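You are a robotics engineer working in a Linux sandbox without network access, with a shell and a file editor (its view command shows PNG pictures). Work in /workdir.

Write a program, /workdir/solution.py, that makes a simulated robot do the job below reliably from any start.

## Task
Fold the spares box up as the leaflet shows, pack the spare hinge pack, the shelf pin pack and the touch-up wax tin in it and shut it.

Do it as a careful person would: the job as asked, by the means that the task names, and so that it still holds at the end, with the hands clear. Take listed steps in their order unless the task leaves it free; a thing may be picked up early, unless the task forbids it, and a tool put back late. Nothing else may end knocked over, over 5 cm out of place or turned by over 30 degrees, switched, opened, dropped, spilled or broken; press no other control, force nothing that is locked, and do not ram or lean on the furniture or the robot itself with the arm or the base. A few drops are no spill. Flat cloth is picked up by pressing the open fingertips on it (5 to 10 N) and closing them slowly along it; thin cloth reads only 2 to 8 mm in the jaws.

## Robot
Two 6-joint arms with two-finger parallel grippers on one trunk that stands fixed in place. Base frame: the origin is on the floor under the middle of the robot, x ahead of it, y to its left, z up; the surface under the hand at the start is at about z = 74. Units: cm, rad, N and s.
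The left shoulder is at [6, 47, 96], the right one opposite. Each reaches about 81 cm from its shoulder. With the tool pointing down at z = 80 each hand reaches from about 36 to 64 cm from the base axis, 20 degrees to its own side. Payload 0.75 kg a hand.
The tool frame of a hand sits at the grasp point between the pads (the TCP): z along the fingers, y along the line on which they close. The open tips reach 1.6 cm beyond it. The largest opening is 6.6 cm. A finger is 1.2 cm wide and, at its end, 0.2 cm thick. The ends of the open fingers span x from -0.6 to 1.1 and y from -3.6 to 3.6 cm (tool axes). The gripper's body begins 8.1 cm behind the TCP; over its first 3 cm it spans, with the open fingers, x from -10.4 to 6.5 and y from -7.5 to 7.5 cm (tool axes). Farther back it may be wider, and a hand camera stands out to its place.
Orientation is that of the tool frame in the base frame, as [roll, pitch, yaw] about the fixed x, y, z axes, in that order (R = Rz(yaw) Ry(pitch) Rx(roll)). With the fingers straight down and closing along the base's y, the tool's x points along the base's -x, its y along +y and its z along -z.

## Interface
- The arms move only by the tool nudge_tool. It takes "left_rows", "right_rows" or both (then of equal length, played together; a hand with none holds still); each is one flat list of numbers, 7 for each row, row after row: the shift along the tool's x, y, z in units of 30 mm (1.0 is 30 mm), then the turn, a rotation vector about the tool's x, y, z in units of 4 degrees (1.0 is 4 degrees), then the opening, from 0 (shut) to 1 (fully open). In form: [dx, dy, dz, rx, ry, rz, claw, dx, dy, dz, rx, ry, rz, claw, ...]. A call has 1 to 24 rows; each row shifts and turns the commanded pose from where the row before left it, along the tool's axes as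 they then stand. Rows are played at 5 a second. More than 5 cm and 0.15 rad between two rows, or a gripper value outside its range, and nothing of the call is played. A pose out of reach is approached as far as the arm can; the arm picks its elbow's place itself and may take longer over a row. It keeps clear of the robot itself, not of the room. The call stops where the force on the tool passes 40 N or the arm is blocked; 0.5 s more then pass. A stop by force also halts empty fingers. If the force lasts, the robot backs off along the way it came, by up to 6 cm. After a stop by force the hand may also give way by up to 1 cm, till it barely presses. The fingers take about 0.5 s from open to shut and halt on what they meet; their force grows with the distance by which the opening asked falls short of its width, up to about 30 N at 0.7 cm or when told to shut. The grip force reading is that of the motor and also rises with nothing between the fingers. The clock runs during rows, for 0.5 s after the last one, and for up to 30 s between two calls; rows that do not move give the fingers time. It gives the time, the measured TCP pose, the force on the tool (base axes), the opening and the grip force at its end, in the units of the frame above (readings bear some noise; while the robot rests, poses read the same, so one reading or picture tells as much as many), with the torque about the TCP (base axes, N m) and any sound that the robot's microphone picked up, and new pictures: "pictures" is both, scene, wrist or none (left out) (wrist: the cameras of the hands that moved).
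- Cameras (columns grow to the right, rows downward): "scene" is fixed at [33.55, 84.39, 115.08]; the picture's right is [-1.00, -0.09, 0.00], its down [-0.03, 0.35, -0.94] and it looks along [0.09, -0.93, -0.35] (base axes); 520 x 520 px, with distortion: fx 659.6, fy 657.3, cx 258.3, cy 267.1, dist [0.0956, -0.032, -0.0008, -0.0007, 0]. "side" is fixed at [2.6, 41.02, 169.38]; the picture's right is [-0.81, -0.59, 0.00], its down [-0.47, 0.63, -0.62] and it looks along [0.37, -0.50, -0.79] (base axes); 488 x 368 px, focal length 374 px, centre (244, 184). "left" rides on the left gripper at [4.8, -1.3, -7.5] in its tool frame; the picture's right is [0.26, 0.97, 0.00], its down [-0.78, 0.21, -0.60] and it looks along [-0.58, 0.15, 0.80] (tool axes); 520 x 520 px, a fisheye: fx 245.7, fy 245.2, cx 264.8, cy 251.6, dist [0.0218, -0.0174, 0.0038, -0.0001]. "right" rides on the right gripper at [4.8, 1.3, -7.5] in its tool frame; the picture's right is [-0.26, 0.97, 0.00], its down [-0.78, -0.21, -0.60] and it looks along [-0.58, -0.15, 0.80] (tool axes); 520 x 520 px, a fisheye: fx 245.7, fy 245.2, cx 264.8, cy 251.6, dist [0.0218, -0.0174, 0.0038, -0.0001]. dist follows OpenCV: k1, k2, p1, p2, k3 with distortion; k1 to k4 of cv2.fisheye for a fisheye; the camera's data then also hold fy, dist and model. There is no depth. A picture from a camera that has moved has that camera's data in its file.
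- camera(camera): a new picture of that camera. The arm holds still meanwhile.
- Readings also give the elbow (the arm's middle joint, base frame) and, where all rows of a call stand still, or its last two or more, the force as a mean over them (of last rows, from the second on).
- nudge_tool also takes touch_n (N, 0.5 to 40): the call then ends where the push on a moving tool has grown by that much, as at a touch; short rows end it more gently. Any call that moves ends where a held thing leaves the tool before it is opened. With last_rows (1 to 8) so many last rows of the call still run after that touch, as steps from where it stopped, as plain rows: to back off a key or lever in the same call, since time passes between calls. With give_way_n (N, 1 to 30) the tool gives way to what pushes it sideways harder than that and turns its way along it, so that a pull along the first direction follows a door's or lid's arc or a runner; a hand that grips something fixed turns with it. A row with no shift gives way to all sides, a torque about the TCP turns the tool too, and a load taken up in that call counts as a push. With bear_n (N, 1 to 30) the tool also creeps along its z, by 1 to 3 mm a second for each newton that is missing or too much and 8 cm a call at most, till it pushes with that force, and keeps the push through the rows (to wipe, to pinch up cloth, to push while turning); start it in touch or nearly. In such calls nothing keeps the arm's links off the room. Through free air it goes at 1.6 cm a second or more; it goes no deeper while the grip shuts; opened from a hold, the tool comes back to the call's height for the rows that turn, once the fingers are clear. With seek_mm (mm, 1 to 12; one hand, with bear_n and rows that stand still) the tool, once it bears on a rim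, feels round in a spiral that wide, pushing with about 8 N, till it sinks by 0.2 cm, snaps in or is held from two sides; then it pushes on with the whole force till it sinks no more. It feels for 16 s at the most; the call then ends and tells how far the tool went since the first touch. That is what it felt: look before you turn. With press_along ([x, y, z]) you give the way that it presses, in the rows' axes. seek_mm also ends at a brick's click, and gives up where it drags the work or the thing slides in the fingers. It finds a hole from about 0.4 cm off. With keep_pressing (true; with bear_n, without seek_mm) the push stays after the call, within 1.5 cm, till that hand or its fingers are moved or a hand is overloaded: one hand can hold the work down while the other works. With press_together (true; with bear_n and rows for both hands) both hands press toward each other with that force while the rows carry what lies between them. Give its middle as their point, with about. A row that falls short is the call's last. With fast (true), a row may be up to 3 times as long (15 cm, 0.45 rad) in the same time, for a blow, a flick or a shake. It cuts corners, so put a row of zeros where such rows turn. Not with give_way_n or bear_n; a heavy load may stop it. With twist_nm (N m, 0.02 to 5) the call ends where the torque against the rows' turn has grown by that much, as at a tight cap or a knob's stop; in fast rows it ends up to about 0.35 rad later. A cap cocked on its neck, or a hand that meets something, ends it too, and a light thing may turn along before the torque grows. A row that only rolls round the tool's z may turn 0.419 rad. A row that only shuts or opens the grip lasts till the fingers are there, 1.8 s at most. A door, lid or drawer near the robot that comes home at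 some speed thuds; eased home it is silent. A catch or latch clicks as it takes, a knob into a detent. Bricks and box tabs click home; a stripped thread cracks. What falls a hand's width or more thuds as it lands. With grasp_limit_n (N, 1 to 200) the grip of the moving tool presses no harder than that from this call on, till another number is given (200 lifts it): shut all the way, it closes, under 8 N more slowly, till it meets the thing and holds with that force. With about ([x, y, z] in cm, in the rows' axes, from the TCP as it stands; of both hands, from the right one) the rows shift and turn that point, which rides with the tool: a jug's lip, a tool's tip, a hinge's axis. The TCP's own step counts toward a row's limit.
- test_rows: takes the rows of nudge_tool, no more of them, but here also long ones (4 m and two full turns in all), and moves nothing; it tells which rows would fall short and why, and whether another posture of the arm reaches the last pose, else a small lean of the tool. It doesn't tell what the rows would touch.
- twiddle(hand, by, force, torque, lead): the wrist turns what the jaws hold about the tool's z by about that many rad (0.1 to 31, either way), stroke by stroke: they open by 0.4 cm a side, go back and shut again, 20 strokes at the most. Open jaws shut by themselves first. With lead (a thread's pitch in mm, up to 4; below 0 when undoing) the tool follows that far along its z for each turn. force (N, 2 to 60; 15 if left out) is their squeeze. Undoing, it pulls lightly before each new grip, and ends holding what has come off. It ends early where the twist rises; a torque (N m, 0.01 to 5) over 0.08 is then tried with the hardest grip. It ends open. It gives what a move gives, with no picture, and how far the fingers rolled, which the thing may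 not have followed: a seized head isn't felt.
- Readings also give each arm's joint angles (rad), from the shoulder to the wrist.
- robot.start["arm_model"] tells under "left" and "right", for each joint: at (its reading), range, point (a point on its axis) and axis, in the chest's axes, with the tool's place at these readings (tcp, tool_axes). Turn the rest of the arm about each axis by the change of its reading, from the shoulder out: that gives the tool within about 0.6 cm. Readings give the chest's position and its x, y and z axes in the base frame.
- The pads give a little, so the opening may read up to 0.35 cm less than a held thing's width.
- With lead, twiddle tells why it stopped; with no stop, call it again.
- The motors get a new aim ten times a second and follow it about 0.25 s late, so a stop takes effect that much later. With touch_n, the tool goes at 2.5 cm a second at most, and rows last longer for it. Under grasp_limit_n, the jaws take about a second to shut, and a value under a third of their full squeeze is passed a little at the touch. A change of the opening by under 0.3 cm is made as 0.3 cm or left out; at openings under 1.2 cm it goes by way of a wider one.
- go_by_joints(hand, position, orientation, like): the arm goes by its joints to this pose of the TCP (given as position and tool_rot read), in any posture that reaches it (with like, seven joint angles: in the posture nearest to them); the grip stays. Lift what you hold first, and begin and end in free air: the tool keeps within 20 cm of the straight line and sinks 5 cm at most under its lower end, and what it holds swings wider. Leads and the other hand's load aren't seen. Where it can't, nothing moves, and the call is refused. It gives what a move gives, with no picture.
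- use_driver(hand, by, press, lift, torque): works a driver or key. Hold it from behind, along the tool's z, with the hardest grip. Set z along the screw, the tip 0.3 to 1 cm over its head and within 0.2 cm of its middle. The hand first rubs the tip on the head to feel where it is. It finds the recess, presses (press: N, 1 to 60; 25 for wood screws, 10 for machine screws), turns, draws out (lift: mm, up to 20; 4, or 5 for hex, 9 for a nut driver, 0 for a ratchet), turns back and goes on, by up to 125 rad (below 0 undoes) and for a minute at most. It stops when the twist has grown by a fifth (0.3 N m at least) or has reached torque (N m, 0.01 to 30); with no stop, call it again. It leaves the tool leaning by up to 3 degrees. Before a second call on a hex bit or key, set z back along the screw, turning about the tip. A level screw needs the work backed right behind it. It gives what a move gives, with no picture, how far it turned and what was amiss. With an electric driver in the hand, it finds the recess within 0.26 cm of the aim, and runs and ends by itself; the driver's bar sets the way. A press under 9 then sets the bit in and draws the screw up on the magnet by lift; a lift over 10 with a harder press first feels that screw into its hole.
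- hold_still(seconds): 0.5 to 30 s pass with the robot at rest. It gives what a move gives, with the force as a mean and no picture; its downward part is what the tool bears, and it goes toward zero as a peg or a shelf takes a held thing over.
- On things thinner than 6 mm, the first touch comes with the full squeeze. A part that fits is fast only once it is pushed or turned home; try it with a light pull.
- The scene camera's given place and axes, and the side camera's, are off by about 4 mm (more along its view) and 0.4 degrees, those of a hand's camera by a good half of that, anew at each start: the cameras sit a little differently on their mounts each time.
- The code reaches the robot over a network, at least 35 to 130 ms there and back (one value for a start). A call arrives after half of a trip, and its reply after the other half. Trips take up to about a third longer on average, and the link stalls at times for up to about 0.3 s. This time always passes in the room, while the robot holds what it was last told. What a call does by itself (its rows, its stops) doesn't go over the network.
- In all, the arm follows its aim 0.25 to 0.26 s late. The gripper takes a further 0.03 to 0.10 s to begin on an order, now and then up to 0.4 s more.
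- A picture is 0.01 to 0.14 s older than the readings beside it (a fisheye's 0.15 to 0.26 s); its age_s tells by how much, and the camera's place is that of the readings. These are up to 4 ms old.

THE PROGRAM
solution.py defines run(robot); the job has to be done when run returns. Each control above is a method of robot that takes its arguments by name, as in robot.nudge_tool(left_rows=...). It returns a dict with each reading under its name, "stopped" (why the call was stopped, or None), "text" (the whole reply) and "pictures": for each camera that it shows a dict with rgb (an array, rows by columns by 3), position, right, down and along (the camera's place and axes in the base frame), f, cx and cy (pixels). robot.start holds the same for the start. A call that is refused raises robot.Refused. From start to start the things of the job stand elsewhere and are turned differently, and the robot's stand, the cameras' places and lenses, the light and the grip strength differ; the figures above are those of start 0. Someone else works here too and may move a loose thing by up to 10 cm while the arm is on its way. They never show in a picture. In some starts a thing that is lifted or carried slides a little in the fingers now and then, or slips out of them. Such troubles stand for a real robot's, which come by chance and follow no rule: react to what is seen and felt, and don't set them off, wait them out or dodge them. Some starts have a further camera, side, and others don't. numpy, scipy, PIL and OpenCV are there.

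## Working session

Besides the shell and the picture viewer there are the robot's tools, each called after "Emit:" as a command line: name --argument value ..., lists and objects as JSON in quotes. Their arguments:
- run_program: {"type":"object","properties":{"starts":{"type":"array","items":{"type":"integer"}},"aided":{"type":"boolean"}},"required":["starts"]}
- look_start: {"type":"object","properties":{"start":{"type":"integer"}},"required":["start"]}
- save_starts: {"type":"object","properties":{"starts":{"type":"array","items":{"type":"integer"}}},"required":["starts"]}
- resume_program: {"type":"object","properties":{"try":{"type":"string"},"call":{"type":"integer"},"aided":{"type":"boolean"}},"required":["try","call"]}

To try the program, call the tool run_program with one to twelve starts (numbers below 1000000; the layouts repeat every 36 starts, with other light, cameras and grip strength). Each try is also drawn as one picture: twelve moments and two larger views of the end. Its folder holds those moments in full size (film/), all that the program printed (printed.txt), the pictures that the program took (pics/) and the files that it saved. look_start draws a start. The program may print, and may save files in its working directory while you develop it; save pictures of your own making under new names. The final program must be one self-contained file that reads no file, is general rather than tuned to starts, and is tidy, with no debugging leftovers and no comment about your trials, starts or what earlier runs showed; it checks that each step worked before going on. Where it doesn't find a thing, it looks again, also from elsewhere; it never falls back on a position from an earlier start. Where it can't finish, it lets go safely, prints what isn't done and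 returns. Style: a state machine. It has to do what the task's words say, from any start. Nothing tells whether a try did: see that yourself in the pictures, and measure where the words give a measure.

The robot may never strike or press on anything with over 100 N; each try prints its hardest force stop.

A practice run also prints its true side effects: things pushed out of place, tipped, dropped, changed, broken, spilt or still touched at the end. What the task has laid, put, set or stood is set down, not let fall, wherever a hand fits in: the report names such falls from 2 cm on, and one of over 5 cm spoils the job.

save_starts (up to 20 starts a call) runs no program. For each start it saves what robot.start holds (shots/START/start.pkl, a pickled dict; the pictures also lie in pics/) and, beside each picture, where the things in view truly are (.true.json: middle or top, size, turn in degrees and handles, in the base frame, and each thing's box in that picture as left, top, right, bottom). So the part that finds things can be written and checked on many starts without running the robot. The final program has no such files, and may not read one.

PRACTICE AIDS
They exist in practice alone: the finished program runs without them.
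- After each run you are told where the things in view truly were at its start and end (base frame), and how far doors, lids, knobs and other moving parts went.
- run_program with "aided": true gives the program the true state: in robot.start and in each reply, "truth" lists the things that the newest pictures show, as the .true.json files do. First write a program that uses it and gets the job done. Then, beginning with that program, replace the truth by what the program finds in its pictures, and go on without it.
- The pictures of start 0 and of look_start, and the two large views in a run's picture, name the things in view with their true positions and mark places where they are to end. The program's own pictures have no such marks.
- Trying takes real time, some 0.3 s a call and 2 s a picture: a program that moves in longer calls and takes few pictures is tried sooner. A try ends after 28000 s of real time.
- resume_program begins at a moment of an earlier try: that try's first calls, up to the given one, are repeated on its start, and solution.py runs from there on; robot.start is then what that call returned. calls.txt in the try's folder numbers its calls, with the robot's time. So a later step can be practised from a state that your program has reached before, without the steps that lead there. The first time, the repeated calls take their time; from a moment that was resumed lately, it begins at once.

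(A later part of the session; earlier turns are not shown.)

```bash
cd /workdir && cat src/a_arm.py src/b_box.py
```

```text
import copy
import re
from collections import Counter, namedtuple
from contextlib import contextmanager, suppress

import cv2
import numpy as np
from scipy.ndimage import map_coordinates, maximum_filter1d
from scipy.optimize import least_squares
from scipy.spatial import cKDTree
from scipy.spatial.transform import Rotation

X, Y, Z = np.eye(3)


class Fault(Exception):
    """A step has not gone as planned."""


def unit(v):
    return np.asarray(v, float) / np.linalg.norm(v)


def cos(degrees):
    return np.cos(np.radians(degrees))


def sin(degrees):
    return np.sin(np.radians(degrees))


def turn(vector):
    """The rotation matrix of a rotation vector (rad)."""
    return cv2.Rodrigues(np.asarray(vector, float))[0]


def spin(axis, degrees):
    return turn(np.radians(degrees) * np.asarray(axis))


def turn_of(matrix):
    return Rotation.from_matrix(matrix).as_rotvec()


def span(first, last, step):
    """Even steps of at most `step` after `first`, up to and with `last`."""
    count = max(1, int(np.ceil(abs(last - first) / step)))
    return np.linspace(first, last, count + 1)[1:]


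# ---------------------------------------------------------------------------------- arms

TIP = 1.6           # from the TCP to the fingertips
OPEN = 6.6          # widest opening
JOINTS = [0, 1, 3, 4, 5, 6]
SOFTNESS = np.array([.003, .002, .003, .008, .008, .01])    # rad per N m
STICTION = np.array([.002, .014, .008, .003, .003, .005])   # rad by which a joint trails

# p: the point between the fingertips, R: the tool's axes, w: the opening
Pose = namedtuple("Pose", "p R w")


def axes(fingers, camera):
    """Tool axes from the way the fingers point and the side that the camera is on."""
    z = unit(fingers)
    x = unit(camera - z * (z @ camera))
    return np.column_stack([x, np.cross(z, x), z])


def between(start, end, t):
    return Pose(start.p + t * (end.p - start.p), start.R @ turn(t * turn_of(start.R.T @ end.R)),
                start.w + t * (end.w - start.w))


def strides(start, end, step, angle):
    """How many rows of at most `step` cm and `angle` degrees lie between two poses."""
    twist = np.degrees(np.linalg.norm(turn_of(start.R.T @ end.R)))
    return max(1, int(np.ceil(max(np.linalg.norm(end.p - start.p) / step, twist / angle) - 1e-6)))


def glide(start, poses, step=2.5, angle=6.):
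    """Straight legs through the poses."""
    rows = []
    for end in poses:
        count = strides(start, end, step, angle)
        rows += [between(start, end, (k + 1) / count) for k in range(count)]
        start = end
    return rows


def subdivide(tracks, step, angle):
    """Tracks of poses that are played together, less their first pose, in rows no longer than this."""
    legs = list(zip(*(zip(track, track[1:]) for track in tracks)))
    counts = [max(strides(*leg, step, angle) for leg in together) for together in legs]
    return [[between(*together[k], (i + 1) / count) for together, count in zip(legs, counts)
             for i in range(count)] for k in range(len(tracks))]


class Arm:
    """Kinematics of one arm, and the commands that make up for its sag and friction."""

    def __init__(self, name, reading):
        model = reading["arm_model"][name]
        points = np.array(model["point"])[JOINTS] + reading["chest position"]
        hinges = np.array(model["axis"])[JOINTS]
        up = np.sign(hinges[0, 2])
        self.name = name
        self.signs = np.array([up, 1, 1, up, 1, up])
        self.limits = np.array(model["range"])[JOINTS]
        self.shoulder = points[1]
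        tcp = np.array(model["tcp"]) + reading["chest position"]
        self.upper = np.linalg.norm(points[2] - points[1])
        self.fore = np.linalg.norm(points[4] - points[2])
        self.hand = np.linalg.norm(tcp - points[4]) + TIP
        rise = points[2] - points[1]
        self.crank = np.arctan2(rise @ np.cross(hinges[1], Z), rise[2]) - model["at"][1]
        self.offset = np.zeros(6)       # true joint angles less those that are read
        self.stand = np.zeros(3)        # how far the arm truly stands from where it is said to
        self.heading = np.zeros(6)      # the way each joint last moved
        self.load = np.zeros(3)         # the force that the hand is to exert
        self.borne = np.zeros(3)        # the force that it has been exerting
        self.trim = np.zeros(3)         # added to the aim where the hand has been found to lag
        self.read(reading)
        self.command = self.reported
        self.aim = self.pose
        self.meant = self.angles        # the joint angles last aimed at

    def read(self, reading):
        self.angles = np.array(reading[self.name + "_joint angles"])[JOINTS] * self.signs
        self.width = reading[self.name + "_grip_width"]
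        self.squeeze = reading[self.name + "_grip_force"]
        R = Rotation.from_euler("xyz", reading[self.name + "_tool_rot"]).as_matrix()
        self.reported = Pose(reading[self.name + "_position"] + TIP * R[:, 2], R, self.width)

    @property
    def pose(self):
        """Where the hand truly is."""
        return Pose(*self.forward(self.angles + self.offset)[:2], self.width)

    def forward(self, q):
        """Fingertip point, tool axes, and a point and the axis of every joint."""
        frames = [np.eye(3)]
        for axis, angle in zip((Z, Y, Y, Z, Y, Z), q):
            frames.append(frames[-1] @ turn(axis * angle))
        shoulder = self.shoulder + self.stand
        elbow = shoulder + frames[2] @ turn(Y * self.crank)[:, 2] * self.upper
        wrist = elbow + frames[3][:, 2] * self.fore
        points = np.array([shoulder, shoulder, elbow, wrist, wrist, wrist])
        hinges = np.array([f[:, k] for f, k in zip(frames, (2, 1, 1, 2, 1, 2))])
        return wrist + frames[6][:, 2] * self.hand, frames[6], points, hinges

    def inverse(self, pose):
        """Joint angles for a pose, elbow up, or None where it is out of reach."""
        x, y, z = pose.p - self.hand * pose.R[:, 2] - self.shoulder - self.stand
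        reach = np.sqrt(x * x + y * y + z * z)
        if not 20 < reach < self.upper + self.fore - .3:
            return None
        slant = np.arctan2(np.hypot(x, y), z)
        excess = (self.upper ** 2 - self.fore ** 2) / reach
        upper = slant - np.arccos((reach + excess) / (2 * self.upper)) - self.crank
        fore = slant + np.arccos((reach - excess) / (2 * self.fore))
        waist = np.arctan2(y, x)
        R = (turn(Z * waist) @ turn(Y * fore)).T @ pose.R
        q = np.array([waist, upper, fore - upper, np.arctan2(R[1, 2], R[0, 2]),
                      np.arccos(np.clip(R[2, 2], -1, 1)), np.arctan2(R[2, 1], -R[2, 0])])
        read = (q - self.offset) * self.signs
        inside = (read > self.limits[:, 0] + .02) & (read < self.limits[:, 1] - .02)
        return q if inside.all() else None

    def solve(self, pose):
        q = self.inverse(pose)
        if q is None:
            raise Fault(f"the {self.name} hand can't reach {np.round(pose.p, 1)}")
        return q

    def sag(self, q, force):
        """How far the joints give under the arm's weight and a force that the hand exerts."""
        tip, R, points, hinges = self.forward(q)
        elbow, wrist = points[2], points[3]
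        weights = ((1, .8, self.shoulder + .7 * (elbow - self.shoulder)),
                   (2, .32, elbow + (wrist - elbow) / 3),
                   (3, .41, wrist + (elbow - wrist) / 6),
                   (4, .12, wrist + 5 * R[:, 2]),
                   (5, .7, tip - 14.1 * R[:, 2] - R[:, 0]))
        moment = np.cross(tip - points, -force)
        for last, mass, centre in weights:
            moment[:last + 1] += np.cross(centre - points[:last + 1], -9.81 * mass * Z)
        return SOFTNESS * (moment * hinges).sum(1) / 100

    def commands(self, path):
        """For each pose of the path, the command that brings the hand there."""
        angles = [self.solve(pose._replace(p=pose.p + self.trim)) for pose in path]
        result = []
        for k, (pose, q) in enumerate(zip(path, angles)):
            self.heading = np.clip(self.heading + (q - self.meant) / .002, -1, 1)
            self.meant = q
            force = self.borne + (self.load - self.borne) * min(1, (k + 1) / 3)
            asked = q - self.offset - self.sag(q, force) + STICTION * self.heading
            tip, R = self.forward(asked)[:2]
            result.append(Pose(tip - self.stand, R, pose.w))
        self.borne = self.load
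        return result

    def rows(self, commands):
        """The commands as the flat list that nudge_tool takes."""
        numbers, last = [], self.command
        for pose in commands:
            shift = (pose.p - TIP * pose.R[:, 2]) - (last.p - TIP * last.R[:, 2])
            numbers += [*(last.R.T @ shift / 3), *(np.degrees(turn_of(last.R.T @ pose.R)) / 4),
                        np.clip(pose.w / OPEN, 0, 1)]
            last = pose
        return [float(n) for n in numbers]

    def sweep(self, start, end):
        """A straight path on which the joints turn evenly."""
        first, last = self.inverse(start), self.solve(end)
        if first is None:
            first = self.angles + self.offset
        count = max(np.abs(last - first).max() / .08, np.linalg.norm(end.p - start.p) / 2.6, 1)
        path = []
        for t in span(0, 1, 1 / count):
            tip, R = self.forward(first + t * (last - first))[:2]
            pose = Pose(start.p + t * (end.p - start.p), R, start.w + t * (end.w - start.w))
            path.append(pose._replace(p=tip) if self.inverse(pose) is None else pose)
        return path


class Hand(Arm):
    """An arm on the rig, with the simple motions that the steps are made of."""

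    def __init__(self, rig, name):
        super().__init__(name, rig.robot.start)
        self.rig = rig

    def anchor(self):
        """Sends the hand to where it is, after which its commanded pose is known exactly."""
        pose, reading = self.reported, self.rig.reading
        self.rig.call("go_by_joints", hand=self.name, position=reading[self.name + "_position"],
                      orientation=reading[self.name + "_tool_rot"], like=reading[self.name + "_joint angles"])
        self.command, self.aim = pose, self.pose._replace(w=self.aim.w)

    def play(self, path, **options):
        self.rig.play({self: path}, **options)

    def go(self, *poses, step=2.5, angle=6., **options):
        self.play(glide(self.aim, poses, step, angle), **options)

    def shift(self, by, **options):
        self.go(self.aim._replace(p=self.aim.p + by), **options)

    def grip(self, width, **options):
        self.play([self.aim._replace(w=width)], **options)

    def bear(self, force):
        """Makes the hand exert this force where it is."""
        self.load = force
        self.play([self.aim] * 3, rest=0)

    def relax(self):
        self.load = self.trim = np.zeros(3)

    def settle(self, ways, within=.12, least=-.8):
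        """Trims the aim till the hand is where it is meant to be, along the given ways."""
        ways = np.atleast_2d(ways)
        for _ in range(3):
            lag = np.clip(ways @ (self.aim.p - self.pose.p), least, .8)
            if np.linalg.norm(lag) < within:
                return
            self.trim = self.trim + lag @ ways
            self.play([self.aim])

    def wait(self, seconds):
        if seconds:
            self.rig.call("hold_still", seconds=seconds)


class Ghost(Hand):
    """Stands in for a hand to find out through which poses a move would take it."""

    def __init__(self):
        self.poses, self.aim, self.width, self.squeeze = [], None, 5., 10.

    @property
    def pose(self):
        return self.aim

    def play(self, path, **options):
        self.poses += path
        self.aim = path[-1]

    def go(self, *poses, **options):
        self.play(list(poses))

    def settle(self, ways, within=0, least=0):
        pass

    def wait(self, seconds):
        pass


class Rig:
    """Plays paths on the robot and keeps the arms' readings."""

    def __init__(self, robot):
        self.robot, self.reading = robot, robot.start
        self.hands = [Hand(self, name) for name in ("left", "right")]
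        self.clicks = 0

    def call(self, control, **arguments):
        try:
            reply = getattr(self.robot, control)(**arguments)
        except self.robot.Refused as refusal:
            raise Fault(str(refusal)) from refusal
        self.take(reply)
        return reply

    def take(self, reply):
        self.reading = reply
        for hand in self.hands:
            hand.read(reply)
        self.clicks += "".join(re.findall("heard:.*", reply["text"])).count("click")

    def play(self, paths, rest=1, carrying=False, **options):
        """Plays a path for each of one or both arms, then `rest` rows at their ends.

        Card that slides out of the jaws ends a call; unless `carrying`, the paths then go on.
        """
        arms, length = list(paths), max(map(len, paths.values())) + rest
        aims = subdivide([[arm.aim] + path + path[-1:] * (length - len(path))
                          for arm, path in paths.items()], 3, 6.7)
        for arm, path in zip(arms, aims):
            for pose in path:
                arm.solve(pose)
        tracks = subdivide([[arm.command] + arm.commands(path) for arm, path in zip(arms, aims)]
                           + [[arm.aim] + path for arm, path in zip(arms, aims)], 4.6, 8.3)
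        commands, aims = dict(zip(arms, tracks)), dict(zip(arms, tracks[len(arms):]))
        first = 0
        while first < len(tracks[0]):
            end = min(first + 24, len(tracks[0]))
            rows = {arm.name + "_rows": arm.rows(commands[arm][first:end]) for arm in arms}
            reply = self.call("nudge_tool", **rows, **options)
            for arm in arms:
                arm.command, arm.aim = commands[arm][end - 1], aims[arm][end - 1]
            trouble = reply["stopped"] or "out of reach" in reply["text"] and "a hand fell short"
            if trouble:
                slid = re.search(r"row (\d+).*left the tool", trouble)
                for arm in paths:
                    arm.command = arm.reported._replace(w=arm.aim.w)
                if slid and not carrying:
                    end = first + int(slid[1]) - 1
                else:
                    for arm in paths:
                        arm.aim = arm.pose._replace(w=arm.aim.w)
                        arm.load = arm.borne = arm.trim = np.zeros(3)
                    raise Fault(trouble)
            first = end


# ---------------------------------------------------------------------------------- the box

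TABLE = 74.         # height of the table
CARD = .28          # thickness of the card


def mirrored(half):
    return half + [(-u, v) for u, v in reversed(half)]


def blank():
    """Each panel of the flat blank: its parent, a point on its crease, its way out, its outline.

    u runs across the blank, away from the robot, and v along it, towards the lid.
    """
    panels = {
        "base": (None, (0, 0), (0, 0), mirrored([(9.65, -8.65), (9.65, 8.65)])),
        "front wall": ("base", (0, -8.65), (0, -1), mirrored([(9.8, -8.65), (9.8, -13.98)])),
        "wall top": ("front wall", (0, -13.98), (0, -1), mirrored([(9.34, -13.98), (9.34, -14.65)])),
        "inner wall": ("wall top", (0, -14.65), (0, -1), mirrored(
            [(9.34, -14.65), (9.34, -19.6), (7.1, -19.6), (6.9, -19.9), (3.75, -19.9), (3.55, -19.6)])),
        "back wall": ("base", (0, 8.65), (0, 1), mirrored([(9.65, 8.65), (9.65, 13.95)])),
        "lid": ("back wall", (0, 13.95), (0, 1), mirrored([(9.2, 13.95), (9.2, 30.27)])),
        "flap": ("lid", (0, 30.27), (0, 1), mirrored([(8.83, 30.27), (7.66, 34.7)])),
    }
    side = np.array([(9.65, -8.32), (14.98, -8.32), (14.98, 8.32), (9.65, 8.32)])
    ear = np.array([(9.95, 8.32), (14.8, 8.32), (14.8, 12.3), (13.85, 14.3), (9.95, 14.3)])
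    wing = np.array([(9.2, 14.6), (10, 14.75), (11, 15.4), (12, 16.5), (13, 18.2), (13.7, 19.7),
                     (13.7, 27.75), (9.2, 29.7)])
    for way, u in (("near", -1), ("far", 1)):
        panels[way + " side"] = "base", (9.65 * u, 0), (u, 0), side * (u, 1)
        panels[way + " wing"] = "lid", (9.2 * u, 23.5), (u, 0), wing * (u, 1)
        for end, v in (("front", -1), ("back", 1)):
            panels[f"{way} {end} ear"] = way + " side", (9.65 * u, 8.32 * v), (0, v), ear * (u, v)
    return {name: Panel(parent, np.array([*crease, CARD / 2]), np.array([*out, 0.]),
                        np.array(outline, float))
            for name, (parent, crease, out, outline) in panels.items()}


Panel = namedtuple("Panel", "parent crease out outline")
PANELS = blank()
NAMES = list(PANELS)
CREASES = NAMES[1:]


def lineage(name):
    return [name] + lineage(PANELS[name].parent) if name else []


# MOVES[i, k]: whether panel k goes along when panel i is folded
MOVES = np.array([[folded in lineage(name) for name in NAMES] for folded in NAMES])


class Shape:
    """Which panel lies where on the flat blank, and points along the panels' edges."""

    def __init__(self):
        self.labels = np.full((1201, 801), -1, np.int16)
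        for k, panel in enumerate(PANELS.values()):
            corners = np.rint((panel.outline + (20, 22)) * 20).astype(np.int32)
            cv2.fillPoly(self.labels, [corners], k)
        rim = []
        for k, panel in enumerate(PANELS.values()):
            for a, b in zip(panel.outline, np.roll(panel.outline, -1, 0)):
                count = int(np.linalg.norm(b - a) / .55)
                out = unit([b[1] - a[1], a[0] - b[0]])
                out *= np.sign(out @ (a - panel.outline.mean(0)))
                rim += [(k, *(a + (b - a) * (i + .5) / count), *out) for i in range(count)]
        rim = np.array(rim)
        self.panel = rim[:, 0].astype(int)
        self.points = np.column_stack([rim[:, 1:3], np.full(len(rim), CARD / 2)])
        self.outs = np.column_stack([rim[:, 3:], np.zeros(len(rim))])
        self.cut = self.label(self.points + .15 * self.outs) < 0
        grid = np.array([(u, v, CARD) for u in np.arange(-14, 15, 2) for v in np.arange(-19, 35, 2)])
        self.faces = grid[self.label(grid) >= 0]

    def label(self, points):
        column = np.clip(np.rint((points[..., 0] + 20) * 20), 0, 800).astype(int)
        row = np.clip(np.rint((points[..., 1] + 22) * 20), 0, 1200).astype(int)
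        return self.labels[row, column]


SHAPE = Shape()


class Box:
    """The box at one moment: its place and the angles of its creases (degrees).

    `flip` is 1 with the lid to the robot's left and -1 with it to the right; as the blank is
    symmetric, its axes are then mirrored and every step works unchanged with the other hand.
    """

    def __init__(self, place, angles, flip):
        self.place, self.flip = np.array(place, float), flip
        self.angles = dict(zip(CREASES, map(float, angles)))
        self.origin = np.array([place[0], place[1], TABLE])
        self.R = spin(Z, place[2]) * [1, flip, 1]
        frames = {}
        for name, panel in PANELS.items():
            R, p = frames.get(panel.parent, (np.eye(3), np.zeros(3)))
            fold = spin(np.cross(panel.out, Z), self.angles.get(name, 0))
            frames[name] = R @ fold, p + R @ (panel.crease - fold @ panel.crease)
        self.turns = np.array([self.R @ R for R, _ in frames.values()])
        self.shifts = np.array([self.origin + self.R @ p for _, p in frames.values()])

    def __getitem__(self, name):
        return self.angles[name]

    def moved(self, place):
        return Box(place, self.angles.values(), self.flip)

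    def bent(self, angles):
        return Box(self.place, {**self.angles, **angles}.values(), self.flip)

    def at(self, u, v, z=0.):
        return self.origin + self.R @ [u, v, z]

    def way(self, u, v, z=0.):
        return self.R @ [u, v, z]

    def local(self, points):
        return (points - self.origin) @ self.R

    def hand(self, u, v, z, camera, lean=0., w=0.):
        """A hand with its fingers down, leaning away from its camera's side by `lean`."""
        side = self.way(*camera)
        return Pose(self.at(u, v, z), axes(side * sin(lean) - Z * cos(lean), side), w)

    def folded(self, points):
        """Where points of the flat blank now are."""
        panel = SHAPE.label(points)
        return np.einsum("nij,nj->ni", self.turns[panel], points) + self.shifts[panel]

    def cloud(self):
        """Points all over the card."""
        return np.vstack([self.rim()[0][::2], self.folded(SHAPE.faces)])

    def rim(self):
        """Where the edge points now are, their ways out of their panels, and the panels' normals."""
        turns = self.turns[SHAPE.panel]
        return (np.einsum("nij,nj->ni", turns, SHAPE.points) + self.shifts[SHAPE.panel],
                np.einsum("nij,nj->ni", turns, SHAPE.outs), turns[:, :, 2])

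    def hits(self, eye, points):
        """For each panel and point, how far before the point the eye's ray meets that panel."""
        start = np.einsum("kji,kj->ki", self.turns, eye - self.shifts)
        rays = (points - eye) @ self.turns
        t = (CARD / 2 - start[:, 2:]) / (rays[..., 2] + 1e-9)
        met = SHAPE.label(start[:, None] + t[..., None] * rays) == np.arange(len(NAMES))[:, None]
        return np.where(met & (t > 0), (1 - t) * np.linalg.norm(points - eye, axis=1), -np.inf)


class Section:
    """A crease seen end on: x runs out of the box and z up, from the table under the crease."""

    def __init__(self, box, name, camera, along=0.):
        panel = PANELS[name]
        self.out, self.camera = box.way(*panel.out), box.way(*camera)
        self.origin = box.at(*panel.crease[:2]) + along * self.camera
        line = panel.crease + along * np.array([*camera, 0]) + np.outer(span(0, 17, .05), panel.out)
        self.length = .05 * (SHAPE.label(line) == NAMES.index(name)).sum()

    def way(self, angle):
        return self.out * cos(angle) + Z * sin(angle)

    def at(self, x, z):
        return self.origin + self.out * x + Z * z

    def hand(self, p, roll, w=0., finger=0):
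        """A hand rolled inwards about the crease, with the middle (0), the inner (-1) or the
        outer (1) fingertip at p."""
        return Pose(p - finger * self.way(roll) * w / 2, axes(-self.way(roll + 90), self.camera), w)
```

```bash
cd /workdir && cat src/c_sight.py src/d_room.py
```

```text
# ---------------------------------------------------------------------------------- seeing

def finger(w):
    """Corners of a finger at an opening, in tool axes from the point between the tips."""
    return np.array([(x, w / 2 + y, -up) for up, wide, thick in
                     ((0, .7, .2), (1.6, 1.4, 1), (3.6, 2.2, 1.8), (5.6, 2.9, 2.4), (7.4, 2.9, 2.4))
                     for x in (-wide, wide) for y in (0, thick)])


class View:
    """A picture from a hand's fisheye."""

    def __init__(self, arm, picture, tones=None):
        self.arm, self.joints = arm, arm.angles
        self.focus = np.array([picture["f"], picture["fy"]])
        self.centre = np.array([picture["cx"], picture["cy"]])
        self.dist = np.array(picture["dist"], float)
        tip, tool = arm.forward(self.joints)[:2]
        self.seat = tool.T @ (picture["position"] - tip + arm.stand)
        self.mount = tool.T @ np.column_stack([picture[k] for k in ("right", "down", "along")])
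        self.locate(arm.offset, np.zeros(6), arm.stand)
        rgb = cv2.GaussianBlur(picture["rgb"].astype(np.float32), (0, 0), .7)
        rows, columns = np.indices(rgb.shape[:2])
        hidden = (np.hypot(columns - self.centre[0], rows - self.centre[1]) > 290).astype(np.uint8)
        hidden[440:] = 1
        for side in (1, -1):
            corners = self.project(self.tip + (finger(arm.width) * (1, side, 1)) @ self.tool.T)
            cv2.fillConvexPoly(hidden, cv2.convexHull(corners.astype(np.int32)), 1)
        self.tones = tones or self.find_tones(rgb[hidden == 0])
        white, wood = self.tones
        self.colour = rgb / white
        least, most = self.colour.min(2), self.colour.max(2)
        self.card = (least - wood * most) / (1 - wood)      # 1 on lit card, 0 on wood and cut edges
        black = cv2.morphologyEx((most < .24).astype(np.uint8), cv2.MORPH_OPEN, np.ones((7, 7)))
        self.hidden = cv2.dilate(hidden, np.ones((7, 7)))
        self.blind = self.hidden | cv2.dilate(black, np.ones((7, 7)))

    def imagined(self, pose):
        """The same camera, without a picture, with the hand at another pose."""
        view = copy.copy(self)
        view.joints, view.blind = self.arm.solve(pose) - self.arm.offset, self.hidden
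        return view

    @staticmethod
    def find_tones(pixels):
        """The colour of lit card, and the share of blue in the wood."""
        blue = pixels.min(1)
        white = np.median(pixels[blue > np.percentile(blue, 95)], axis=0)
        pixels = pixels / white
        pixels = pixels[pixels.max(1) > .3]
        shares = pixels.min(1) / pixels.max(1)
        return white, np.median(shares[shares < .78])

    def locate(self, offset, slip, stand):
        """Sets the camera's place from the arm's errors and the camera's slip on the hand."""
        tip, self.tool, pivots, self.hinges = self.arm.forward(self.joints + offset)
        self.tip, self.pivots = tip + stand - self.arm.stand, pivots + stand - self.arm.stand
        self.eye = self.tip + self.tool @ (self.seat + slip[:3])
        self.R = self.tool @ turn(slip[3:]) @ self.mount

    def project(self, points):
        local = (points - self.eye) @ self.R
        radius = np.hypot(local[..., :1], local[..., 1:2]) + 1e-9
        angle = np.arctan2(radius, local[..., 2:])
        bent = angle * np.polyval([*self.dist[::-1], 1], angle ** 2)
        return local[..., :2] / radius * bent * self.focus + self.centre

    def on_plane(self, pixels, height):
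        """The points of a level plane that these pixels show."""
        flat = (pixels - self.centre) / self.focus
        bent = np.linalg.norm(flat, axis=-1, keepdims=True) + 1e-9
        angle = bent
        for _ in range(4):
            angle = bent / np.polyval([*self.dist[::-1], 1], angle ** 2)
        rays = np.concatenate([flat / bent * np.sin(angle), np.cos(angle)], -1) @ self.R.T
        return self.eye + rays * (height - self.eye[2]) / np.minimum(rays[..., 2:], -1e-3)

    @staticmethod
    def read(image, pixels, outside=0., order=1):
        return map_coordinates(image, [pixels[..., 1], pixels[..., 0]], order=order, cval=outside)

    def whiteness(self):
        """1 for card and paper, -1 for wood and 0 where nothing can be seen."""
        share = self.colour.min(2) / (self.colour.max(2) + 1e-3)
        return np.clip(5 * (share - self.tones[1]) / (1 - self.tones[1]) - 2, -1, 1) * (1 - self.blind)

    def sees(self, pixels):
        return self.read(self.blind, pixels, 1, 0) == 0


Edges = namedtuple("Edges", "panel cut faint points pixels normals pull")


def visible_edges(view, box, among=slice(None)):
    """The edge points of the box at which this view should show card giving way to brown."""
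    points, outs, normals = (part[among] for part in box.rim())
    panel, cut = SHAPE.panel[among], SHAPE.cut[among]
    distance = np.linalg.norm(view.eye - points, axis=1, keepdims=True)
    toward = (view.eye - points) / distance
    facing = (normals * toward).sum(1, keepdims=True)
    across = np.cross(np.cross(outs, normals), toward)
    across /= np.linalg.norm(across, axis=1, keepdims=True)
    across *= np.sign((across * outs).sum(1, keepdims=True))
    face = np.sign(facing) * normals
    points = points + CARD / 2 * np.where(cut[:, None], face, across)
    band = -CARD * (face * across).sum(1) * view.focus[0] / distance[:, 0]     # its width in pixels
    own = np.arange(len(NAMES))[:, None] == panel
    inside = np.where(own, -np.inf, box.hits(view.eye, points - .2 * across)).max(0)
    behind = np.where(own, -np.inf, box.hits(view.eye, points + .25 * across))
    beyond, backdrop = behind.max(0), box.turns[behind.argmax(0), 2, 2]
    brink = (facing[:, 0] < 0) & (face[:, 2] > .5) & (np.abs(backdrop) < .4)    # a lit top before a dim wall
    faint = ~cut & (np.isfinite(beyond) | (points[:, 2] < TABLE + .6))          # these may be lost in shadow
    pixels = view.project(points)
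    keep = (view.sees(pixels) & (inside < .2) & (beyond < .4 - .2 * ~brink) & (np.abs(facing[:, 0]) > .12)
            & (np.isinf(beyond) | cut & (band > 1.3) | brink))
    points, pixels, across = points[keep], pixels[keep], across[keep]
    slopes = np.stack([view.project(points + .01 * way) - pixels for way in (X, Y, Z)], 2) * 100
    along = np.einsum("nij,nj->ni", slopes, np.cross(outs, normals)[keep])
    ways = along[:, ::-1] * (1, -1) / np.linalg.norm(along, axis=1, keepdims=True)
    pull = np.einsum("ni,nij->nj", ways, slopes)
    sign = np.sign((pull * across).sum(1, keepdims=True))
    return Edges(panel[keep], cut[keep], faint[keep], points, pixels, ways * sign, pull * sign)


def match_edges(view, edges, reach):
    """How far out (pixels) the picture has each edge, and how clearly (0 to 1)."""
    steps = np.arange(-reach - 2, reach + 2.1, .5)
    pixels = edges.pixels[:, None] + steps[:, None] * edges.normals[:, None]
    values = view.read(view.card, pixels)
    inner, outer = np.maximum(values[:, :-6], values[:, 1:-5]), values[:, 5:-1]
    steps = steps[3:-3]
    clear = np.clip((inner - outer) / np.maximum(inner, .3) * 1.7, 0, 1) * (inner > .12)
    clear *= view.sees(pixels[:, 3:-3])
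    drop = values[:, 1:-5] - values[:, 5:-1]
    peaks = (drop[:, 1:-1] >= drop[:, :-2]) & (drop[:, 1:-1] > drop[:, 2:])
    best = (peaks * (clear * np.exp(-.5 * (steps / reach) ** 2))[:, 1:-1]).argmax(1) + 1
    rows = np.arange(len(best))
    before, top, after = (drop[rows, best + k] for k in (-1, 0, 1))
    fine = .25 * (before - after) / np.minimum(before - 2 * top + after, -1e-6)
    return steps[best] + np.clip(fine, -.5, .5), clear[rows, best] * peaks[rows, best - 1]


PLACE, ANGLES, JITTER = slice(30, 33), slice(33, 47), slice(47, 53)
SURE = 3            # degrees of doubt under which a crease's angle counts as known
UNSURE = 5          # and from which it has to be searched for

Fit = namedtuple("Fit", "quality support state spread seen")


class Tracker:
    """A Kalman filter on the arms' joint offsets, their cameras' seats and the box's state."""

    def __init__(self, arms):
        self.arms = list(arms)
        self.flip = 1
        self.mean = np.zeros(53)
        hand = [.01, .008, .008, .04, .04, .04] + [.17] * 3 + [.003] * 3 + [.3, .15, .12]
        self.spread = np.diag(np.square(hand * 2 + [9, 9, 30] + [.2] * 14 + [0] * 6))

    @property
    def box(self):
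        return Box(self.mean[PLACE], self.mean[ANGLES], self.flip)

    def hand(self, arm):
        """Where the state has an arm's joint offsets, its camera's slip and its stand."""
        first = 15 * self.arms.index(arm)
        return slice(first, first + 6), slice(first + 6, first + 12), slice(first + 12, first + 15)

    def forget(self, where, doubt):
        index = np.arange(len(self.mean))[where]
        self.spread[index] = self.spread[:, index] = 0
        self.spread[index, index] = np.square(doubt)

    def expect(self, name, angle, doubt):
        """Notes that a crease has been worked, and about where it should have come to rest."""
        index = ANGLES.start + CREASES.index(name)
        self.mean[index] = angle
        self.forget([index], doubt)

    def loosen(self, place, angles):
        """Allows for the box having shifted, and for these creases having moved by so much."""
        more = np.zeros(len(self.mean))
        more[PLACE] = place, place, 4 * place
        more[ANGLES] = [angles.get(name, .1 + .8 * (abs(angle) > 1.5)) for name, angle in self.box.angles.items()]
        self.spread += np.diag(more ** 2)

    def doubt(self, name):
        index = ANGLES.start + CREASES.index(name)
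        return np.sqrt(self.spread[index, index])

    def adopt(self, mean, spread):
        self.mean, self.spread = mean, spread
        for arm in self.arms:
            arm.offset, _, arm.stand = (mean[part].copy() for part in self.hand(arm))

    def touch(self, arm, height):
        """Learns from the fingertips being at a known height."""
        tip, _, pivots, hinges = arm.forward(arm.angles + arm.offset)
        slope = np.zeros(len(self.mean))
        joints, _, stand = self.hand(arm)
        slope[joints], slope[stand] = np.cross(hinges, tip - pivots)[:, 2], Z
        gain = self.spread @ slope / (slope @ self.spread @ slope + .04 ** 2)
        self.adopt(self.mean + gain * (height - tip[2]), self.spread - np.outer(gain, slope @ self.spread))

    def stage(self, view, state):
        """Puts the camera where this state has it, and gives the state's box."""
        joints, slip, stand = self.hand(view.arm)
        view.locate(state[joints], state[slip] + state[JITTER], state[stand])
        return Box(state[PLACE], state[ANGLES], self.flip)

    def place_camera(self, view):
        """Puts the camera of any picture where the present state has it."""
        view.locate(*(self.mean[part] for part in self.hand(view.arm)))

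    def slopes(self, view, box, edges):
        """How many pixels each edge point moves out for each unit of the state."""
        def about(pivots, hinges):
            return np.einsum("nj,nkj->nk", edges.pull, np.cross(hinges, edges.points[:, None] - pivots))

        joints, slip, stand = self.hand(view.arm)
        result = np.zeros((len(edges.points), len(self.mean)))
        result[:, joints], result[:, stand] = -about(view.pivots, view.hinges), -edges.pull
        result[:, slip] = result[:, JITTER] = -np.hstack([edges.pull @ view.tool, about(view.eye, view.tool.T)])
        result[:, PLACE] = np.hstack([edges.pull[:, :2], np.radians(about(box.origin, Z))])
        pivots = np.einsum("kij,kj->ki", box.turns, [p.crease for p in PANELS.values()]) + box.shifts
        outs = np.einsum("kij,kj->ki", box.turns, [p.out for p in PANELS.values()])
        swings = about(pivots, np.cross(outs, box.turns[:, :, 2])) * MOVES[:, edges.panel].T
        result[:, ANGLES] = np.radians(swings[:, 1:])
        return result

    def refine(self, view, state, reaches, trusted):
        """Fits the state to the edges of the trusted panels."""
        prior = np.linalg.inv(self.spread)
        for reach in reaches:
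            box = self.stage(view, state)
            edges = visible_edges(view, box, trusted[SHAPE.panel])
            found, clear = match_edges(view, edges, reach)
            slopes, step = self.slopes(view, box, edges), np.zeros(len(state))
            for scale in np.maximum(reach / np.arange(1.5, 5), .9):
                miss = (found - slopes @ step) / scale
                weights = clear ** 2 * np.where(edges.cut, .3, .1) / (scale * (1 + miss ** 2)) ** 2
                sureness = prior + slopes.T @ (weights[:, None] * slopes)
                step = np.linalg.solve(sureness, slopes.T @ (weights * found) - prior @ (state - self.mean))
            state = state + step
        return state, np.linalg.inv(sureness)

    def agreement(self, view, state, among=slice(None), reach=2.):
        """For each edge that should be seen: its panel, how well the picture bears it out, its weight."""
        edges = visible_edges(view, self.stage(view, state), among)
        found, clear = match_edges(view, edges, reach)
        fits = clear * np.exp(-.5 * (found / reach) ** 2)
        return edges.panel, fits, np.where(edges.faint, np.maximum(fits, .2), 1)

    def scan(self, view, state, name, trusted):
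        """Tries one crease at all its likely angles."""
        index, doubt = ANGLES.start + CREASES.index(name), self.doubt(name)
        reach, scores = max(2.5 * doubt, 48), []
        angles = self.mean[index] + np.arange(-reach, reach, 1.2 if name == "lid" else 2.5)
        angles = angles[(angles > (-50 if "ear" in name else -8)) & (angles < 150)]
        for angle in angles:
            state[index] = angle
            _, fits, weights = self.agreement(view, state, trusted[SHAPE.panel], 2.5)
            scores.append((fits - .35) @ weights - 3 * np.log1p(((angle - self.mean[index]) / doubt) ** 2 / 3))
        state[index] = angles[np.argmax(scores)]

    def search(self, view, reach, twist):
        """The state with the box where its outline fits best, within so many cm and degrees."""
        state = self.mean.copy()
        box = self.stage(view, state)
        points, outs, _ = box.rim()
        around = (points + 1.6 * outs)[SHAPE.cut][::3]
        around = around[np.isinf(box.hits(view.eye, around).max(0))]
        points = np.vstack([box.folded(SHAPE.faces[::3]), around]) - box.origin
        signs = np.where(np.arange(len(points)) < len(points) - len(around), 1, -1.5)
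        image = cv2.GaussianBlur(view.whiteness(), (0, 0), 2)
        steps = np.linspace(-reach, reach, 2 * min(int(reach), 13) + 1)
        places = box.origin + np.array([(x, y, 0) for x in steps for y in steps])
        best = -np.inf
        for yaw in np.arange(-twist, twist + .1, 4.):
            pixels = view.project(places[:, None] + points @ spin(Z, yaw).T)
            scores = view.read(image, pixels, order=0) @ signs
            if scores.max() > best:
                best, state[PLACE] = scores.max(), [*places[scores.argmax(), :2], box.place[2] + yaw]
        return state

    def fit(self, view, state, reaches):
        """Fits the state to a picture: first the panels that are well known, then the others."""
        trusted = np.array([all(self.doubt(k) < UNSURE for k in lineage(name)[:-1]) for name in NAMES])
        state, spread = self.refine(view, state, reaches, trusted)
        for k, name in enumerate(NAMES):
            if not trusted[k]:
                trusted[k] = True
                if self.doubt(name) >= UNSURE:
                    self.scan(view, state, name, trusted)
                    state, spread = self.refine(view, state, (3,), trusted)
        state, spread = self.refine(view, state, (4, 3, 2.5), trusted)
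        panels, fits, weights = self.agreement(view, state)
        support, expected = (np.bincount(panels, values, len(NAMES)) for values in (fits * weights, weights))
        seen = {name for name, good in zip(NAMES, support > np.maximum(3, expected / 2)) if good}
        surprise = (state - self.mean) @ np.linalg.solve(self.spread, state - self.mean)
        quality = support.sum() / (expected.sum() + 10) - max(0, surprise - 60) / 300
        return Fit(quality, support.sum(), state, spread, seen)

    def adopt_fit(self, view, fit):
        """Takes the fit over, but for the doubtful creases that the picture doesn't show."""
        guesses = [(name, angle, self.doubt(name)) for name, angle in self.box.angles.items()]
        self.adopt(fit.state, fit.spread)
        self.stage(view, fit.state)
        for name, angle, doubt in guesses:
            if doubt >= UNSURE and (name not in fit.seen or self.doubt(name) >= SURE):
                self.expect(name, angle, doubt)

    def see(self, view, reach=0):
        """Takes in a picture; with a reach (cm), the box is looked for that far off if need be."""
        self.mean[JITTER] = 0
        self.forget(JITTER, [.06] * 3 + [.002] * 3)
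        fit = self.fit(view, self.mean.copy(), (14, 9, 6, 4))
        if fit.quality < .7 and reach:
            loose = copy.copy(self)
            loose.spread = self.spread.copy()
            loose.forget(PLACE, [9, 9, 30])
            found = self.search(view, reach, 44)
            near, far = (tracker.fit(view, found.copy(), (20, 14, 9, 6, 4)) for tracker in (self, loose))
            far = far._replace(quality=(far.quality - .04) * (far.support > 50))
            fit = max(fit, near, far, key=lambda f: f.quality)
        self.quality = fit.quality
        if fit.quality > .55:
            self.adopt_fit(view, fit)
        return fit.quality > .55

    def worth(self, view, names):
        """How much a picture from an imagined view would tell of the box's place and these creases."""
        box = self.stage(view, self.mean)
        edges = visible_edges(view, box)
        wanted = [*range(PLACE.start, PLACE.stop), *(ANGLES.start + CREASES.index(n) for n in names)]
        slopes = self.slopes(view, box, edges)[edges.cut][:, wanted] * ([.1, .1, .5] + [1.5] * len(names))
        doubts = np.diag(np.linalg.inv(.05 * slopes.T @ slopes + .02 * np.eye(len(wanted))))
        return -np.log(doubts + .1).sum() + np.log(1 + edges.cut.sum())


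# ---------------------------------------------------------------------------------- the room

class Solid:
    """A convex obstacle: what lies behind all of its faces, each given by a normal and a point."""

    def __init__(self, *faces):
        self.normals = np.array([normal for normal, _ in faces])
        self.offsets = np.array([normal @ point for normal, point in faces])

    def gap(self, points, shifts=np.zeros((1, 3))):
        """The least distance of the points, for each shift of them."""
        inside = (self.normals @ points.T).astype(np.float32)[:, None]
        moved = (shifts @ self.normals.T - self.offsets).astype(np.float32).T[..., None]
        return (inside + moved).max(0).min(1, initial=99)


PLATFORM = Solid((X, 17 * X), (Z, 83.3 * Z), (-Z, 78.3 * Z))      # on which the arms stand

# corners of the gripper's rail, wrist, fisheye and camera mount, in tool axes from the tips
BODY = np.array([(x, y, -up) for xs, ys, ups in (
    ((-2.3, 2.3), (-7.5, -3.7, 3.7, 7.5), (9.1, 11.4)), ((-3.5, 3.5), (-4, 4), (15, 22)),
    ((6.5,), (-3, 3), (8.2, 12)), ((-5, -11), (-3, 3), (12.6, 16.6)))
    for x in xs for y in ys for up in ups])


def hand_points(poses):
    return np.vstack([pose.p + np.vstack([finger(pose.w), finger(pose.w) * (1, -1, 1), BODY]) @ pose.R.T
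                      for pose in poses])


def table_evidence(views, box, points):
    """How white (1) or wooden (-1) these points look on the whole, leaving the box aside."""
    total = count = 0
    for view in views:
        value = view.read(view.whiteness(), view.project(points), order=0)
        value *= np.isinf(box.hits(view.eye, points).max(0))
        total, count = total + value, count + (value != 0)
    return total / np.maximum(count, 1)


def find_table_edge(views, box):
    """What lies short of the table's near edge, as an obstacle to anything that needs the table."""
    points = np.array([(x, y, TABLE) for x in np.arange(12, 40, .5) for y in np.arange(-40, 41, 2.)])
    white = table_evidence(views, box, points)
    white[SHAPE.label(box.local(points)) >= 0] = -1
    ways = [spin(Z, yaw) @ X for yaw in np.arange(-24, 25, 1.5)]
    _, way, x = max(((np.sum(white[(points - x * X) @ way < 0]), way, x)
                     for way in ways for x in np.arange(6, 38, .5)), key=lambda edge: edge[0])
    return Solid((way, x * X))


def find_leaflet(views, box):
    """The leaflet, which stands like an easel behind the box, from its white lower border."""
    across = np.linspace(-20, 20, 21)
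    inside = [(h * .4, s, h) for s in across for h in (.4, 1.)] + \
             [(h * .4, s, h) for s in (-20.3, 20.3) for h in range(2, 12)]
    outside = [(d, s, 0) for s in across for d in (-.5, -1.5)] + \
              [(h * .4, s, h) for s in (-22.5, 22.5) for h in np.arange(.5, 5.5, .5)]
    points = np.array(inside + outside)
    signs = np.repeat([1, -1], [len(inside), len(outside)])
    images = []
    for view in views:
        blank = np.zeros(view.blind.shape, np.uint8)
        for k, panel in enumerate(PANELS.values()):
            corners = np.column_stack([panel.outline, 0 * panel.outline[:, 0]])
            cv2.fillPoly(blank, [view.project(corners @ box.turns[k].T + box.shifts[k]).astype(np.int32)], 1)
        images.append(np.where(cv2.dilate(blank, np.ones((5, 5))), -1, view.whiteness()))
    best = np.array([64., 0, 0])
    for reach, steps in (((22, 30, 32), (1.5, 3, 4)), ((1.5, 3, 4), (.3, .6, .8))):
        xs, ys, yaws = (np.arange(c - r, c + r + .01, s) for c, r, s in zip(best, reach, steps))
        feet = np.array([(x, y, TABLE) for x in xs for y in ys])
        scores = np.array([sum(view.read(image, view.project(feet[:, None] + points @ spin(Z, yaw).T), order=0)
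                               for view, image in zip(views, images)) @ signs for yaw in yaws])
        yaw, foot = np.unravel_index(scores.argmax(), scores.shape)
        best = np.array([*feet[foot, :2], yaws[yaw]])
    if scores.max() < .3 * len(points) * len(views):
        return None
    foot, (back, along, _) = np.array([*best[:2], TABLE]), spin(Z, best[2]).T
    return Solid((Z * sin(19) - back * cos(19), foot), (along, foot + 21.5 * along),
                 (-along, foot - 21.5 * along), (back, foot + 20 * back), (Z, foot + 27 * Z))


class Item:
    """A thing to be packed: its looks, its place in the box and where it was last seen."""

    def __init__(self, name, size, berth, tint):
        self.name, self.size, self.berth, self.tint = name, size, berth, tint
        self.round = size[0] == size[1]
        self.centre, self.yaw, self.lying, self.error = None, 0., size, np.inf

    def corners(self, centre, yaw, lying, lowest=0.):
        """The corners of the item, standing on `centre` with this length, width and height."""
        plan = [(x, y) for x in (-1, 1) for y in (-1, 1)]
        if self.round:
            plan = [(cos(a), sin(a)) for a in range(0, 360, 20)]
        points = np.array([(x / 2, y / 2, z) for x, y in plan for z in (lowest, 1)])
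        return centre + (points * lying) @ spin(Z, yaw).T

    def points(self):
        return self.corners(self.centre, self.yaw, self.lying)

    def solid(self):
        length, width, _ = spin(Z, self.yaw).T * np.array(self.lying)[:, None] / 2
        return Solid((Z, self.centre + self.lying[2] * Z),
                     *((unit(way), self.centre + way) for way in (length, -length, width, -width)))

    def outlines(self, view):
        """The convex outlines (pixels) of the patches of the item's colour."""
        red, green, blue = np.log(view.colour + .03).transpose(2, 0, 1)
        mask = (self.tint(red - green, blue - green) & (view.hidden == 0)).astype(np.uint8)
        mask = cv2.morphologyEx(mask, cv2.MORPH_CLOSE, np.ones((5, 5)))
        patches = cv2.findContours(mask, cv2.RETR_EXTERNAL, cv2.CHAIN_APPROX_SIMPLE)[0]
        hulls = sorted(map(cv2.convexHull, patches), key=cv2.contourArea)[-3:]
        return [hull[:, 0].astype(float) for hull in hulls if cv2.contourArea(hull) > 60]

    def sighting(self, view):
        """The best fit of the item's shape to a patch: error (cm), centre, yaw and how it lies."""
        ways = np.array([(cos(a), sin(a)) for a in range(0, 360, 15)]).T
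        length, width, height = self.size
        shapes = [(self.size, 0, 0), (self.size, 1, 0)] if self.round else \
            [(self.size, 0, 0), ((length, height, width), 0, .05), ((width, height, length), 0, .05)]
        best = np.inf, None, 0, None
        for outline in self.outlines(view):
            flat = view.on_plane(outline, TABLE + height)
            middle, (a, b), yaw = cv2.minAreaRect(flat[:, :2].astype(np.float32))
            if not (12 < middle[0] < 90 and abs(middle[1]) < 75 and max(a, b) < 2.5 * length):
                continue
            scale = np.linalg.norm(view.eye - flat.mean(0)) / view.focus[0]
            for lying, lowest, odds in shapes:
                def misfit(place):
                    corners = self.corners(np.array([*place[:2], TABLE]), place[2], lying, lowest)
                    return scale * ((view.project(corners) @ ways).max(0) - (outline @ ways).max(0))

                for start in (yaw, yaw + 90)[:1 if self.round else 2]:
                    fit = least_squares(misfit, [*middle, start], x_scale=[1, 1, 10], max_nfev=15)
                    error = np.sqrt(np.mean(fit.fun ** 2)) + odds
                    if error < best[0]:
                        best = error, np.array([*fit.x[:2], TABLE]), fit.x[2], lying
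        return best

    def spot(self, view):
        """Notes the item's place if the picture shows it better than the pictures before."""
        sighting = self.sighting(view)
        if sighting[0] < min(self.error, .9):
            self.error, self.centre, self.yaw, self.lying = sighting


def is_blue(red, blue):
    return (red < -.12) & (blue > .12)


def is_red(red, blue):
    return red > .42


def is_green(red, blue):
    return (red < -.1) & (blue < .03) & (blue > red - .03)


def items():
    return [Item("spare hinge pack", (9.5, 5., 2.4), (3.6, 0), is_blue),
            Item("shelf pin pack", (6., 4.2, 2.2), (-3.8, -3.4), is_red),
            Item("touch-up wax tin", (4.8, 4.8, 2.4), (-3.8, 3.7), is_green)]
```

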